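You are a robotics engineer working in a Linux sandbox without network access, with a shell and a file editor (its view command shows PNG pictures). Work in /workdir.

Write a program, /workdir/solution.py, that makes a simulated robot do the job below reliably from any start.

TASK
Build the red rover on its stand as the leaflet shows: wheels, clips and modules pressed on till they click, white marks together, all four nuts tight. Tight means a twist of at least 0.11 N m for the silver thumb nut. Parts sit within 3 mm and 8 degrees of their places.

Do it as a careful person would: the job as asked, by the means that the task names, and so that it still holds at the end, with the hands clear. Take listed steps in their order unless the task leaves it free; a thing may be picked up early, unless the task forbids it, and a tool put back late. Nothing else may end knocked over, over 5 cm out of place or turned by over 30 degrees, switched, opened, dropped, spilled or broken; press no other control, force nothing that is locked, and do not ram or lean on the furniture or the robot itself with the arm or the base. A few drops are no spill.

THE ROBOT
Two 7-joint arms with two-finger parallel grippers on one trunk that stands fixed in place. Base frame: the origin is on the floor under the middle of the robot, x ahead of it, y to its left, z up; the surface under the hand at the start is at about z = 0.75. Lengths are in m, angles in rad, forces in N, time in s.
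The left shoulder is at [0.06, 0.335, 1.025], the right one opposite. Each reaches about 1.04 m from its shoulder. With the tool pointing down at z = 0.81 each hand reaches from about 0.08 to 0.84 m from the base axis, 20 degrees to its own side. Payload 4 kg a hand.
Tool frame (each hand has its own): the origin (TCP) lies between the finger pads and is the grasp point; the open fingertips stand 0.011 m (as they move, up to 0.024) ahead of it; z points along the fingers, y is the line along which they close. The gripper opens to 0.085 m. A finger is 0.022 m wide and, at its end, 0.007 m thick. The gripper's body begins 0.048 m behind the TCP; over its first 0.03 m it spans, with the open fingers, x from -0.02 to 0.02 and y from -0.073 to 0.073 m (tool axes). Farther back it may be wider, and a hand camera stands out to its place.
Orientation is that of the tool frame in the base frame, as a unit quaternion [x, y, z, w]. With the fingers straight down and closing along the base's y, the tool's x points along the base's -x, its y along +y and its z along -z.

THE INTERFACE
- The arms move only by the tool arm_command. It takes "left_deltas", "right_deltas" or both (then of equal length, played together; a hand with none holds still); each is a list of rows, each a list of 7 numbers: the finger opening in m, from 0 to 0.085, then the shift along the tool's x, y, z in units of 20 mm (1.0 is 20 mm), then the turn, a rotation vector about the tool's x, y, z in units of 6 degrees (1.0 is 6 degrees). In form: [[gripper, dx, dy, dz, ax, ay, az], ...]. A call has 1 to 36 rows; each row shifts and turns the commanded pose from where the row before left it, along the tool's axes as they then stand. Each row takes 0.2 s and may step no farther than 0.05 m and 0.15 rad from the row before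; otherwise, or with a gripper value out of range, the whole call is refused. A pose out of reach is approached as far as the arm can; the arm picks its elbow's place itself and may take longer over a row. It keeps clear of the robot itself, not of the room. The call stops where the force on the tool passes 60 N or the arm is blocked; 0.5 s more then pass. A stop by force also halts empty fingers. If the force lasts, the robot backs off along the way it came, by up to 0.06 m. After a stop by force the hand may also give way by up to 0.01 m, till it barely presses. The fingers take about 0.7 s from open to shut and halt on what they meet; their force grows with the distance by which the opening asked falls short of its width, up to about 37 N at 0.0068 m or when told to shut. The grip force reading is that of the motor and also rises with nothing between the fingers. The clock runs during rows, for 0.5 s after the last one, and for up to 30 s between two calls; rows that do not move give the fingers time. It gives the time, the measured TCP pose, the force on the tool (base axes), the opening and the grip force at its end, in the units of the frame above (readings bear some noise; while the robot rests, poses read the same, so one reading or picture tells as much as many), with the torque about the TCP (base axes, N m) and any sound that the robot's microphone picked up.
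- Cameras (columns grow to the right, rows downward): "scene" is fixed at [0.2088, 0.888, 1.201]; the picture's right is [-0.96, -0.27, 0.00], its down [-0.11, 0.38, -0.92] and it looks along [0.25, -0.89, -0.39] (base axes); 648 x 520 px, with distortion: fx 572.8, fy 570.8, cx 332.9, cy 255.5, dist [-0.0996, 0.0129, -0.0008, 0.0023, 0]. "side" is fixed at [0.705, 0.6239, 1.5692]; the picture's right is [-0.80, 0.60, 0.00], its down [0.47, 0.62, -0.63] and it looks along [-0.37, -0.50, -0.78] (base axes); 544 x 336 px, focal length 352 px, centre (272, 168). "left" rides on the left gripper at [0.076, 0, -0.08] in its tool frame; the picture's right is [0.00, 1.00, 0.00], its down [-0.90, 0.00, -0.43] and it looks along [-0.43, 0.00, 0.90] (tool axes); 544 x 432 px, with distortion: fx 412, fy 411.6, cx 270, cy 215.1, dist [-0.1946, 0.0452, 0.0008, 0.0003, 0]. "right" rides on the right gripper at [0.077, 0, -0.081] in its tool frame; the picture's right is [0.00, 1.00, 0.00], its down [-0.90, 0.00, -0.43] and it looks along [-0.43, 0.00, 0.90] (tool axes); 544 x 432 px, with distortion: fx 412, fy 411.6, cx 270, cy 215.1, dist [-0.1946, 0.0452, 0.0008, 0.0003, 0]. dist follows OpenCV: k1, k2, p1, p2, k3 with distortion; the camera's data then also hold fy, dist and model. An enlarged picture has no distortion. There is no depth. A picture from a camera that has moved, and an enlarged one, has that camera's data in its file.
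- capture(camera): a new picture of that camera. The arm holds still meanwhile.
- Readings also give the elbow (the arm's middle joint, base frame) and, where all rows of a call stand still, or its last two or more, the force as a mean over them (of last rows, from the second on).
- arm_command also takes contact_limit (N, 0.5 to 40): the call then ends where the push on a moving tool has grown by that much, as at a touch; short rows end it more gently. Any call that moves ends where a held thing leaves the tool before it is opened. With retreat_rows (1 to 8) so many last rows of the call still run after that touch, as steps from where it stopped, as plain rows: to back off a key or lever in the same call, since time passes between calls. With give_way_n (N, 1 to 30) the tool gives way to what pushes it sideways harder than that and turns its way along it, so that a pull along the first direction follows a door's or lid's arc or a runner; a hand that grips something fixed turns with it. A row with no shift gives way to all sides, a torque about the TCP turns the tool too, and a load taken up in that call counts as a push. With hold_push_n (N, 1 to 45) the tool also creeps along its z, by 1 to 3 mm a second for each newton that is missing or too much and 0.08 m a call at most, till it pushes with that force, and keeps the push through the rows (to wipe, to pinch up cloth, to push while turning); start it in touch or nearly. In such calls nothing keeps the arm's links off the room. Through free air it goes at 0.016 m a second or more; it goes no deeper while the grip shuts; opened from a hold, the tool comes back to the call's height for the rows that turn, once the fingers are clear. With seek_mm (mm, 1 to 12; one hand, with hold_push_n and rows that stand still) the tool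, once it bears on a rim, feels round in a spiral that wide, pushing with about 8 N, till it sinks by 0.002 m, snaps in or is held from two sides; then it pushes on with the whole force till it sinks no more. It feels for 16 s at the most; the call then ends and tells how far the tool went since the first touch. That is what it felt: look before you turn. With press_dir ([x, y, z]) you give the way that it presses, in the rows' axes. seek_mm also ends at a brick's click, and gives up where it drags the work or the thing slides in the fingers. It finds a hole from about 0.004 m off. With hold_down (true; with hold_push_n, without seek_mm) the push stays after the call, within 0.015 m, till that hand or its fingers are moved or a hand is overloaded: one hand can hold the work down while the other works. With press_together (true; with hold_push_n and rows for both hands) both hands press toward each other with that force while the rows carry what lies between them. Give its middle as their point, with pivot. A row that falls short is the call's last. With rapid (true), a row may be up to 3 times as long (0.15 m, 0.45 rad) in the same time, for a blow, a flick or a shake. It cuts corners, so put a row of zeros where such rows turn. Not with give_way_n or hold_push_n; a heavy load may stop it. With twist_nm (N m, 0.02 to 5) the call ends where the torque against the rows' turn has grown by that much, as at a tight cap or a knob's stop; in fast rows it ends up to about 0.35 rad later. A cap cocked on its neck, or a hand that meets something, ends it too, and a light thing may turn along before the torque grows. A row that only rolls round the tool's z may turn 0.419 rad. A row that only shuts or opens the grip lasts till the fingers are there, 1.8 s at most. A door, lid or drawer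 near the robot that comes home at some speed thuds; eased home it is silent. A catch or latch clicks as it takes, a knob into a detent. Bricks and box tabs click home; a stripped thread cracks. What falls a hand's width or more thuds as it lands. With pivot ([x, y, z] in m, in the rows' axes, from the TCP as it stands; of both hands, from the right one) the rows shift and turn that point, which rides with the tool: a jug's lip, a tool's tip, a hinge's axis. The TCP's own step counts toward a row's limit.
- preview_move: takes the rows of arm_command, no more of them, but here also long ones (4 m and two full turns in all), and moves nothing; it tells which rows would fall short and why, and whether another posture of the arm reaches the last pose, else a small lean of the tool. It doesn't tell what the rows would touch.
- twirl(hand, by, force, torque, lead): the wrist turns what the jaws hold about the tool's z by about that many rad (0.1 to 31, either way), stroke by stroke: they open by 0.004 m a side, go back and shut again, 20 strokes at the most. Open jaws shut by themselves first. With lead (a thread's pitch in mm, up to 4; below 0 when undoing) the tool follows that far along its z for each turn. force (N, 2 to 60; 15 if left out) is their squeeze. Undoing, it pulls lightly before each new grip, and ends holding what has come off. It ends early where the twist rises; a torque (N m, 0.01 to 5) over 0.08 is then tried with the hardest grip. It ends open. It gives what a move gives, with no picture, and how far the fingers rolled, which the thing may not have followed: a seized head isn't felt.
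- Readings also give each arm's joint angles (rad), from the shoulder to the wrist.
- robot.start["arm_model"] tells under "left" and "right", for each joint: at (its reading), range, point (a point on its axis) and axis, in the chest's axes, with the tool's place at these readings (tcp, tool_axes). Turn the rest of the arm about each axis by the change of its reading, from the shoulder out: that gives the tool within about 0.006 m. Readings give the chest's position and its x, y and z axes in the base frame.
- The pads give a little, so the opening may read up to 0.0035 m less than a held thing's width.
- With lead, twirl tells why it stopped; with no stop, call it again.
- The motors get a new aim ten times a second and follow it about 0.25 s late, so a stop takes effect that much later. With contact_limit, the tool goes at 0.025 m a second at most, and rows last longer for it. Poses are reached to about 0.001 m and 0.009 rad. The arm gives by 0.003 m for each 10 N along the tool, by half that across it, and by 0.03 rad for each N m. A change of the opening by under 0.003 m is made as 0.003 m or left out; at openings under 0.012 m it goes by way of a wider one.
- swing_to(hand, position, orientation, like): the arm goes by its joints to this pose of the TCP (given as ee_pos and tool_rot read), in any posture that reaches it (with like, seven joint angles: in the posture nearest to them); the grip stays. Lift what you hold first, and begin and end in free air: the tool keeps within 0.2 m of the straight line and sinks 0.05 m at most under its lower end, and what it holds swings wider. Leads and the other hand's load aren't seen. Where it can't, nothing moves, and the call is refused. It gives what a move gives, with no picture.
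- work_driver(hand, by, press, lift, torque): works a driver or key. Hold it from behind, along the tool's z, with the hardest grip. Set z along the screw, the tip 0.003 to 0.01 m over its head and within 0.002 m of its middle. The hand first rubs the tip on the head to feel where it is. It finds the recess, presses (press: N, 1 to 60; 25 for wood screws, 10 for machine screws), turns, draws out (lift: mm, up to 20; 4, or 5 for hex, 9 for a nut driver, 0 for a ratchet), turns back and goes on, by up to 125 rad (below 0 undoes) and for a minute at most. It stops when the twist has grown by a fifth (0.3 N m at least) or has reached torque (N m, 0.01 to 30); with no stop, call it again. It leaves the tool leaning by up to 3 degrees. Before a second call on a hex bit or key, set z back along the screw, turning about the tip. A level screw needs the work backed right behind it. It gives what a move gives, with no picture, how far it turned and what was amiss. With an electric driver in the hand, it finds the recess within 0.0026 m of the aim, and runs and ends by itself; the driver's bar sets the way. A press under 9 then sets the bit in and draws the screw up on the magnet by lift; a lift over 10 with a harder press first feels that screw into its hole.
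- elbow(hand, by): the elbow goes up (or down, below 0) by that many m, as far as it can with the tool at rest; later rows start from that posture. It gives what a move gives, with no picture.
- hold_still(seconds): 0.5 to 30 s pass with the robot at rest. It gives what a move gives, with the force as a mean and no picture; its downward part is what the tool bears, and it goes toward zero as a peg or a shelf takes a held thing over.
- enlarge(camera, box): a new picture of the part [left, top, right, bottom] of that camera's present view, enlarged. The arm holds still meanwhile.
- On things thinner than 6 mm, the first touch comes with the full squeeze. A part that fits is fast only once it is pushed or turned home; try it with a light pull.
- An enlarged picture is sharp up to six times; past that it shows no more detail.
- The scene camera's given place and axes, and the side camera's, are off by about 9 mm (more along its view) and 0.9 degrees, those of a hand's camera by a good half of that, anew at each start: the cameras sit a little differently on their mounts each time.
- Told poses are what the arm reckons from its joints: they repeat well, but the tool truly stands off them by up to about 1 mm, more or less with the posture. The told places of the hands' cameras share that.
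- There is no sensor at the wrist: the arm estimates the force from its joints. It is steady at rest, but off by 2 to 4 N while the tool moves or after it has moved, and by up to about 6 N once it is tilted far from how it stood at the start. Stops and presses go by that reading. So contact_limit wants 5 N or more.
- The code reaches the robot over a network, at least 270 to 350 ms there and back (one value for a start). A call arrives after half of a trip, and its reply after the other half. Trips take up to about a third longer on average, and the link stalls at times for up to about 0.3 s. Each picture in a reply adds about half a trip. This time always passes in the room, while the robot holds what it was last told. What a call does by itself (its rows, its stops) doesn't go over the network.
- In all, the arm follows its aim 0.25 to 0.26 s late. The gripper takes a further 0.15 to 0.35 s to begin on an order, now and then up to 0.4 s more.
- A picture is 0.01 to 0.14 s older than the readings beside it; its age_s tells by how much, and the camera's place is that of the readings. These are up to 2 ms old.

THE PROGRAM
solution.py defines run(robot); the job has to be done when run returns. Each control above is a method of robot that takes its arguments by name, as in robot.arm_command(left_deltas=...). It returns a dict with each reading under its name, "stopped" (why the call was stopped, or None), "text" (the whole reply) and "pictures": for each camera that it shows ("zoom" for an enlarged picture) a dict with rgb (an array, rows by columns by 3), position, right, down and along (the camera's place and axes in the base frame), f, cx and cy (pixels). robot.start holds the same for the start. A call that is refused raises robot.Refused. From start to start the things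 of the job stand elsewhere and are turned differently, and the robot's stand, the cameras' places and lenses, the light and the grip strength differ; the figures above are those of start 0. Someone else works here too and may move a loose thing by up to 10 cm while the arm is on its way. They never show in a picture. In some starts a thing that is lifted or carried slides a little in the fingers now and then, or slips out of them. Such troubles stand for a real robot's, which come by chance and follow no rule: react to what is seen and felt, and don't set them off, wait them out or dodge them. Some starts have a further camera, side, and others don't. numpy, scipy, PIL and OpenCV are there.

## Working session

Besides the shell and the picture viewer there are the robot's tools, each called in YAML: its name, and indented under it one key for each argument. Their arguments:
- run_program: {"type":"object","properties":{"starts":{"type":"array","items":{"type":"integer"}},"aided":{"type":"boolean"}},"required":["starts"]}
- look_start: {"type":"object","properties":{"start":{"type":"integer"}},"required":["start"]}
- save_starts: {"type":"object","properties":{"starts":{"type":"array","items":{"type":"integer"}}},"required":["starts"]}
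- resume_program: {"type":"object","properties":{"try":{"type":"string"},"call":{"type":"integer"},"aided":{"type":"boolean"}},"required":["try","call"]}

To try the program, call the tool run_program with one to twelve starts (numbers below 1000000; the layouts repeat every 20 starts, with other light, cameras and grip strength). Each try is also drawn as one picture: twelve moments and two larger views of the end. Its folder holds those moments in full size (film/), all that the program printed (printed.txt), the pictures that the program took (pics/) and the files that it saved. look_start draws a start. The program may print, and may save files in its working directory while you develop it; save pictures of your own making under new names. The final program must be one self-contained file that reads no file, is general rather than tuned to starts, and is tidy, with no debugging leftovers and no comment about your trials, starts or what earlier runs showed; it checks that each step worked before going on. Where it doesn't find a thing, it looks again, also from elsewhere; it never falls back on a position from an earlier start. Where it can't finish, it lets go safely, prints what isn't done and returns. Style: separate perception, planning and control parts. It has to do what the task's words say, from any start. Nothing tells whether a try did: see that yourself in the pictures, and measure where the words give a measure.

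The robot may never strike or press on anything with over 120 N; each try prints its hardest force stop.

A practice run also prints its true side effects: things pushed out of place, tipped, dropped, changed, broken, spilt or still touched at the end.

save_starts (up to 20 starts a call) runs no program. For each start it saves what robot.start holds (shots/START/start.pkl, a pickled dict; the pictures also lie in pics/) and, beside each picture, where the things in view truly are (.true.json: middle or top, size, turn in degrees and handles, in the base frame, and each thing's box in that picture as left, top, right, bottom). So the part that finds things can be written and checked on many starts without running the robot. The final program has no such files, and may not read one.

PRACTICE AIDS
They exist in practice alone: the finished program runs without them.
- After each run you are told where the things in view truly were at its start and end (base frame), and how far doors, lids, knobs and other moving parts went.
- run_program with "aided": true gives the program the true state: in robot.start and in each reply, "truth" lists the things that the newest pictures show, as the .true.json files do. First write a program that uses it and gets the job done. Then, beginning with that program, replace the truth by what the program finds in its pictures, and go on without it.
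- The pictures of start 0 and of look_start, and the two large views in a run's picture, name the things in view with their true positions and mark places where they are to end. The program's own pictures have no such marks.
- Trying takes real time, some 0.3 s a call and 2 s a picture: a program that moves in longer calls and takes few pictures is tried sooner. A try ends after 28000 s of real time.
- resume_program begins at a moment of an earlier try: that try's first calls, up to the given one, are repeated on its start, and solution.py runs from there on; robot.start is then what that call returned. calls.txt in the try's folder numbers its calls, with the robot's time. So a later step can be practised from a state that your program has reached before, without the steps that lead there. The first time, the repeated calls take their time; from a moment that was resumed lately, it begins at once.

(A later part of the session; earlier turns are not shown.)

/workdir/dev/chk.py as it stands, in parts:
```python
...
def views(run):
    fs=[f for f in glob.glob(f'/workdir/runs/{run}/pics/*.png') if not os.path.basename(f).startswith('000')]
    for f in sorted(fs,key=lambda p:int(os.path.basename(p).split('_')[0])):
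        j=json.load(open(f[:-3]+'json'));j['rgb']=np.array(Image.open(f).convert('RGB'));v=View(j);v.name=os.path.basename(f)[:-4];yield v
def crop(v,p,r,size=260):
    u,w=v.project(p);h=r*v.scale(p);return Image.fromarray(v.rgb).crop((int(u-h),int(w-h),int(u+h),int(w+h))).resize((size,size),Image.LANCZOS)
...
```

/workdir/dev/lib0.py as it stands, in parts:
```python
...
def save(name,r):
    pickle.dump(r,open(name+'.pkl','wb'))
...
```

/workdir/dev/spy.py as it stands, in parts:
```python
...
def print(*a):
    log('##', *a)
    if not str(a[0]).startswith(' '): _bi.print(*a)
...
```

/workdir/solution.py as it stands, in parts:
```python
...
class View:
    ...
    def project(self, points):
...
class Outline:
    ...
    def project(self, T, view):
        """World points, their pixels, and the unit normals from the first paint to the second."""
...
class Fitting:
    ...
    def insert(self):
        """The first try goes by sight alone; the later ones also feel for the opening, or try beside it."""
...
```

View /workdir/view/b.png

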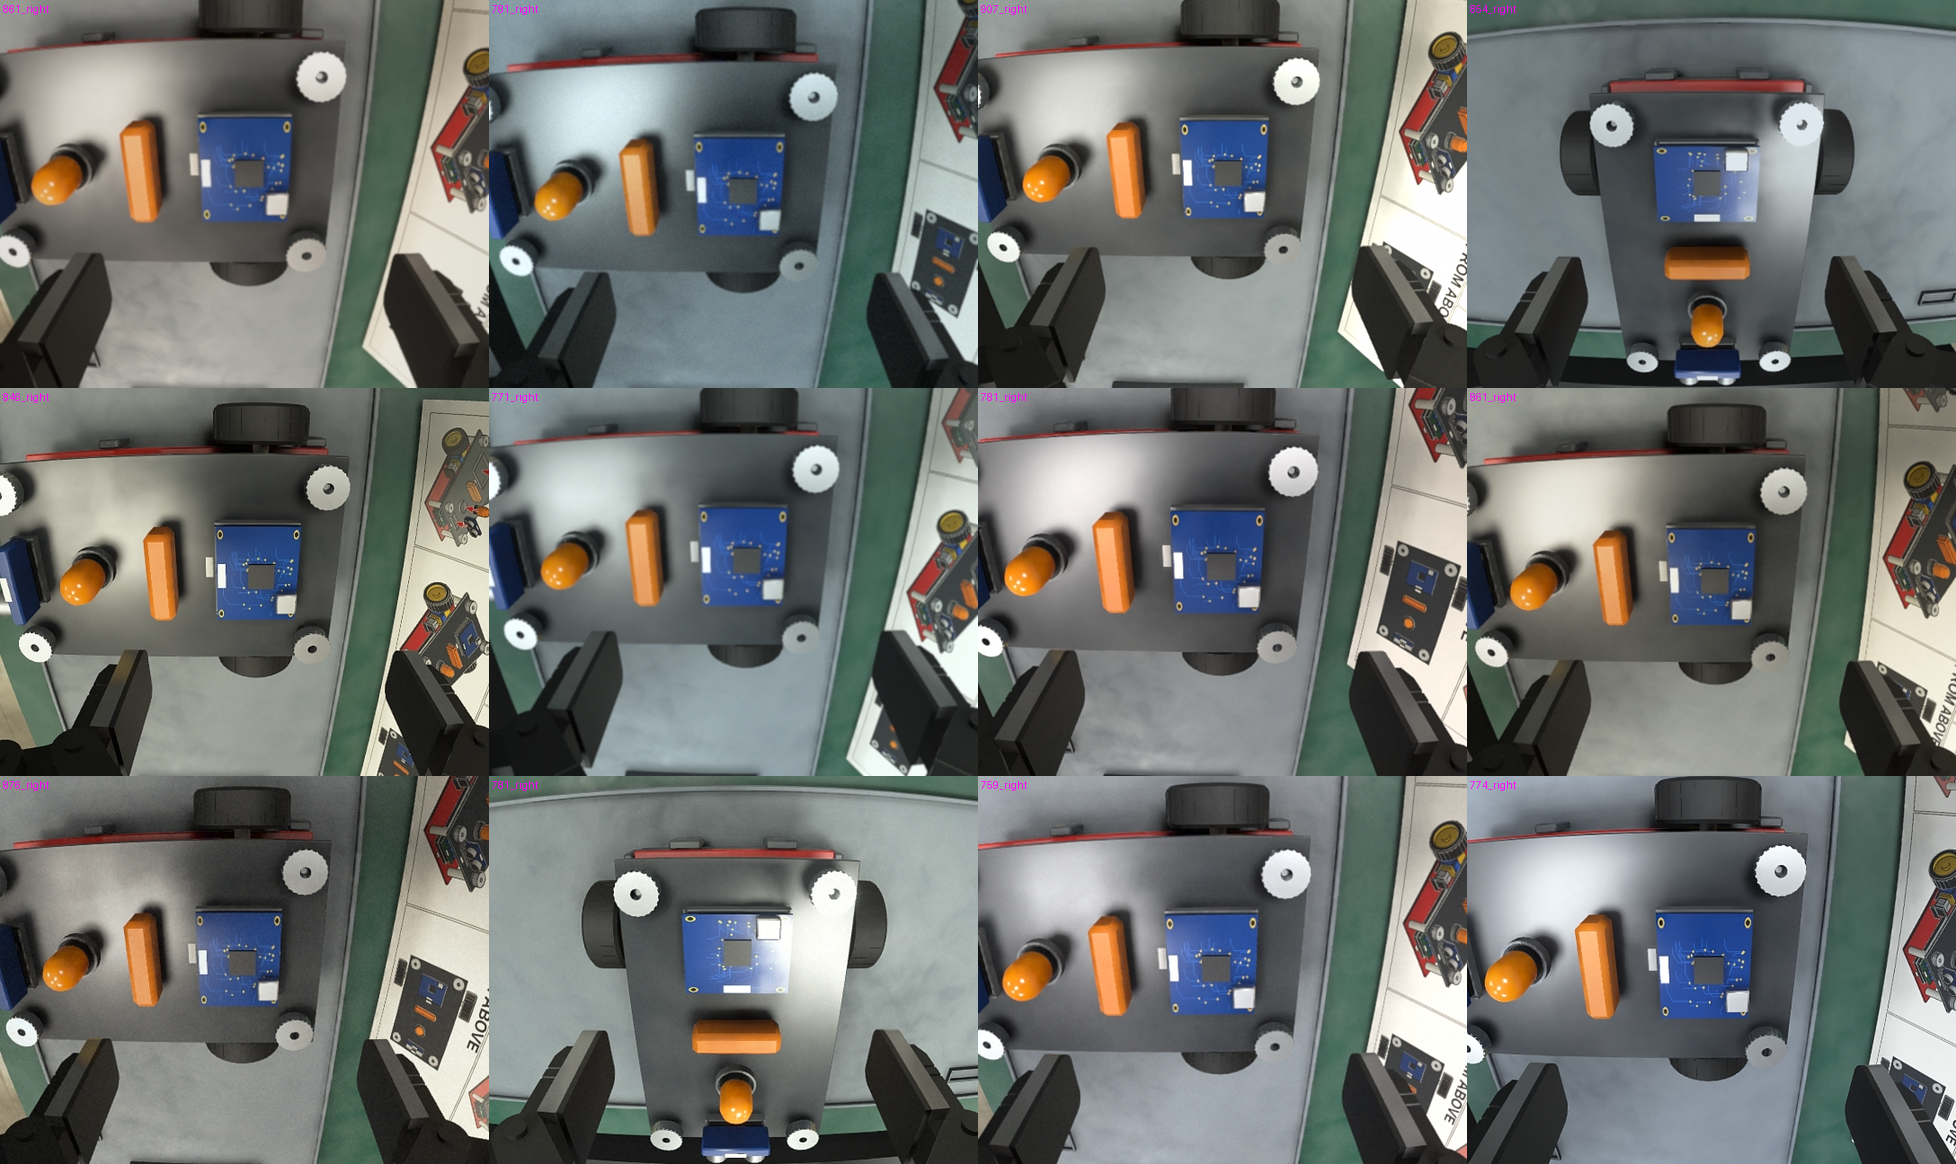

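View /workdir/view/a.png

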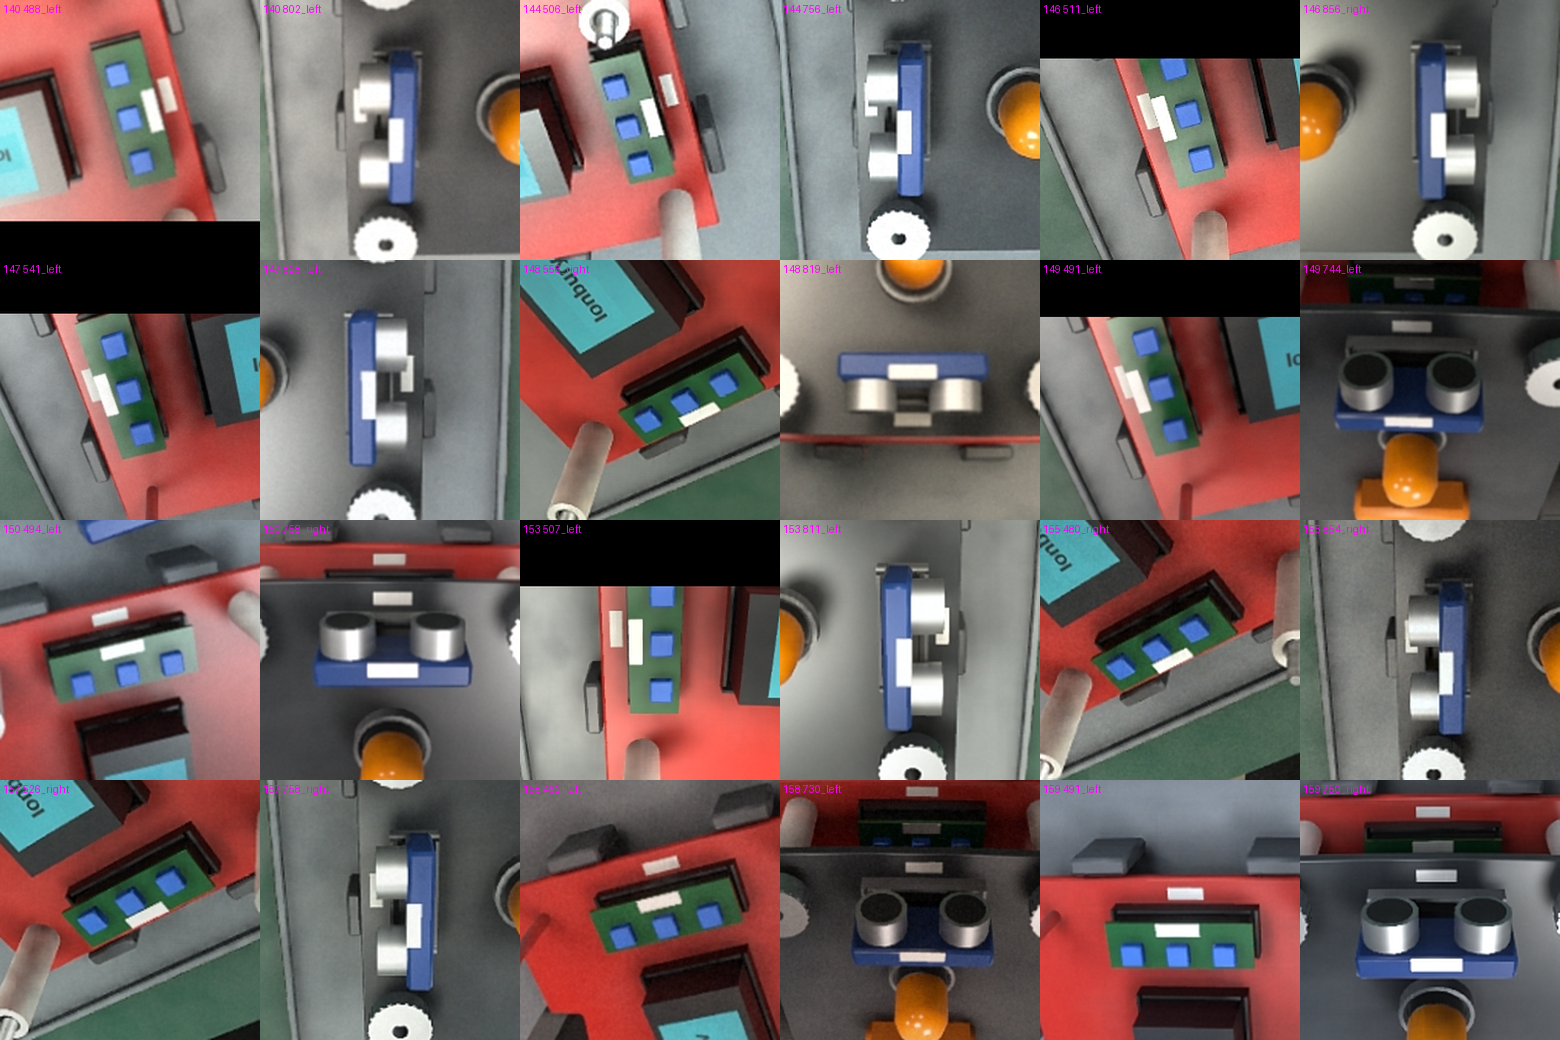

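```bash
cd /workdir; export OMP_NUM_THREADS=1; cat > dev/t70.py <<'E'
import sys;sys.argv=['x'];sys.path.insert(0,'/workdir/dev')
from chk import *
M=Image.new('RGB',(5*300,3*300))
for row,(n,p,lo,hi) in enumerate(((148,(.548,-.227,.805),330,640),(159,(.467,.047,.791),380,900),(140,(.548,.018,.84),640,900))):
    p=np.array(p);c=[v for v in views(f'032_start{n}') if lo<int(v.name.split('_')[0])<hi and (v.project(p)>45).all() and (v.project(p)<v.size-45).all() and np.linalg.norm(v.eye-p)<.3 and (p-v.eye)@v.T[:3,2]>0]
    for k,i in enumerate(np.linspace(0,len(c)-1,5).round().astype(int)):
        im=crop(c[i],p,.045,300);ImageDraw.Draw(im).text((3,3),f'{n} {c[i].name}',fill=(255,0,255));M.paste(im,(k*300,row*300))
M.save('/workdir/view/c.png')
E
python3 dev/t70.py; for r in runs/032_*; do echo -n "$r: "; awk '{t=$2; if($4=="twirl") printf "%s%d(%.0f)", ($1-p==2?"+":" | "), $1, t-l; if($4=="twirl") p=$1; l=t} END{print ""}' $r/calls.txt; done; cmp solution.py runs/032_start159/solution.py && echo "solution.py is the tested file"
```

```text
runs/032_start140:  | 556(64)+558(72)+560(40) | 584(60)+586(72)+588(52) | 620(60)+622(71)+624(51) | 654(60)+656(71)+658(52)
runs/032_start144:  | 501(61)+503(71)+505(51) | 528(61)+530(71)+532(50) | 565(62)+567(72)+569(49) | 615(62)+617(72)+619(50)
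runs/032_start146:  | 566(63)+568(72)+570(40) | 593(63)+595(72)+597(40) | 628(60)+630(72)+632(51) | 697(63)+699(59)+701(52)
runs/032_start147:  | 565(64)+567(73)+569(38) | 625(63)+627(72)+629(39) | 664(62)+666(72)+668(51) | 702(67)+704(72)+706(38)
runs/032_start148:  | 544(62)+546(72)+548(49) | 578(65)+580(72)+582(36) | 622(62)+624(72)+626(52) | 676(64)+678(71)+680(39)
runs/032_start149:  | 493(62)+495(60)+497(63) | 528(62)+530(72)+532(49) | 562(62)+564(72)+566(50) | 591(61)+593(72)+595(51)
runs/032_start150:  | 495(61)+497(72)+499(51) | 530(65)+532(73)+534(39) | 573(64)+575(72)+577(39) | 617(63)+619(72)+621(40)
runs/032_start153:  | 502(61)+504(72)+506(51) | 537(63)+539(72)+541(49) | 635(62)+637(71)+639(50) | 666(60)+668(72)+670(51)
runs/032_start155:  | 496(24) | 539(63)+541(72)+543(25) | 586(64)+588(71)+590(39) | 641(60)+643(71)+645(51) | 661(40)+663(12) | 703(62)+705(72)+707(40)
runs/032_start157:  | 513(62)+515(72)+517(51) | 543(61)+545(71)+547(51) | 590(66)+592(73)+594(38) | 625(67)+627(73)+629(37)
runs/032_start158:  | 485(62)+487(71)+489(49) | 520(72)+522(71)+524(48) | 555(63)+557(72)+559(40) | 585(61)+587(72)+589(51)
runs/032_start159:  | 514(61)+516(72)+518(57) | 553(62)+555(72)+557(51) | 583(62)+585(72)+587(39) | 617(63)+619(73)+621(39)
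solution.py is the tested file
```

View /workdir/view/c.png

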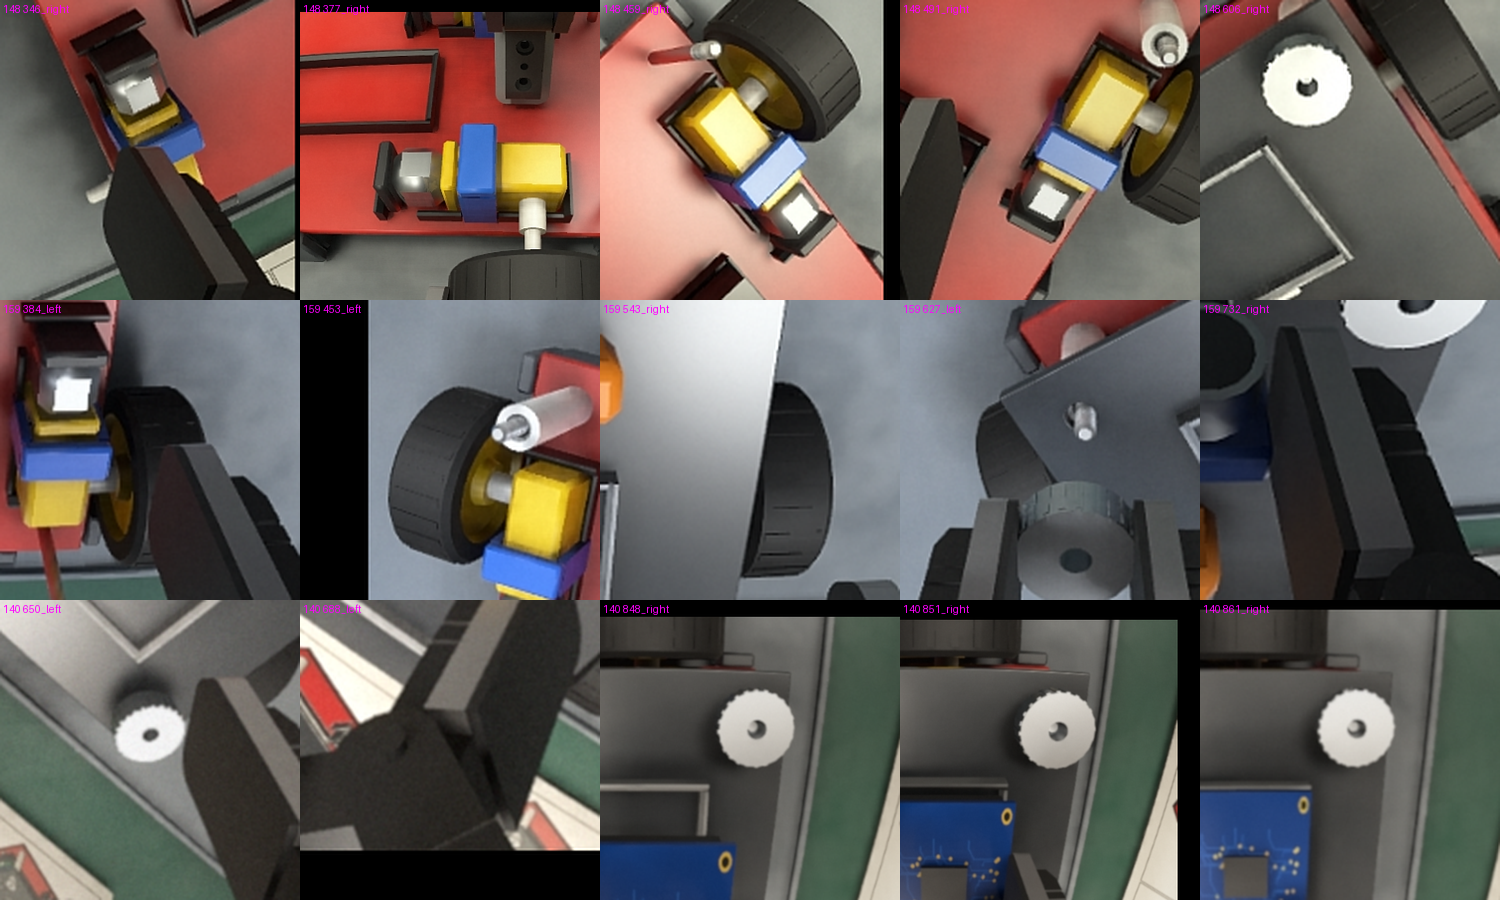

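```bash
cd /workdir; cmp solution.py dev/solution_032.py && echo unchanged; grep -nE "open\(|pickle|truth|aided|start [0-9]+|TODO|debug|trial" solution.py; grep -n "^import\|^from" solution.py; grep -c "print(" solution.py; python3 -m py_compile solution.py && echo compiles
```

```text
unchanged
1689:            trial = room_cost(np.minimum(rooms[left], self.relief.hand_room(opening, tools[left]))) + penalty
1690:            left, trial = left[trial < costs[left]], trial[trial < costs[left]]
1692:            costs[left[free]], openings[left[free]] = trial[free], opening
11:import collections
12:import contextlib
13:import functools
14:import itertools
15:import math
16:import re
17:from dataclasses import dataclass, field
19:import cv2
20:import numpy as np
21:from scipy.spatial import ConvexHull
22:from scipy.spatial.transform import Rotation
5
compiles
```

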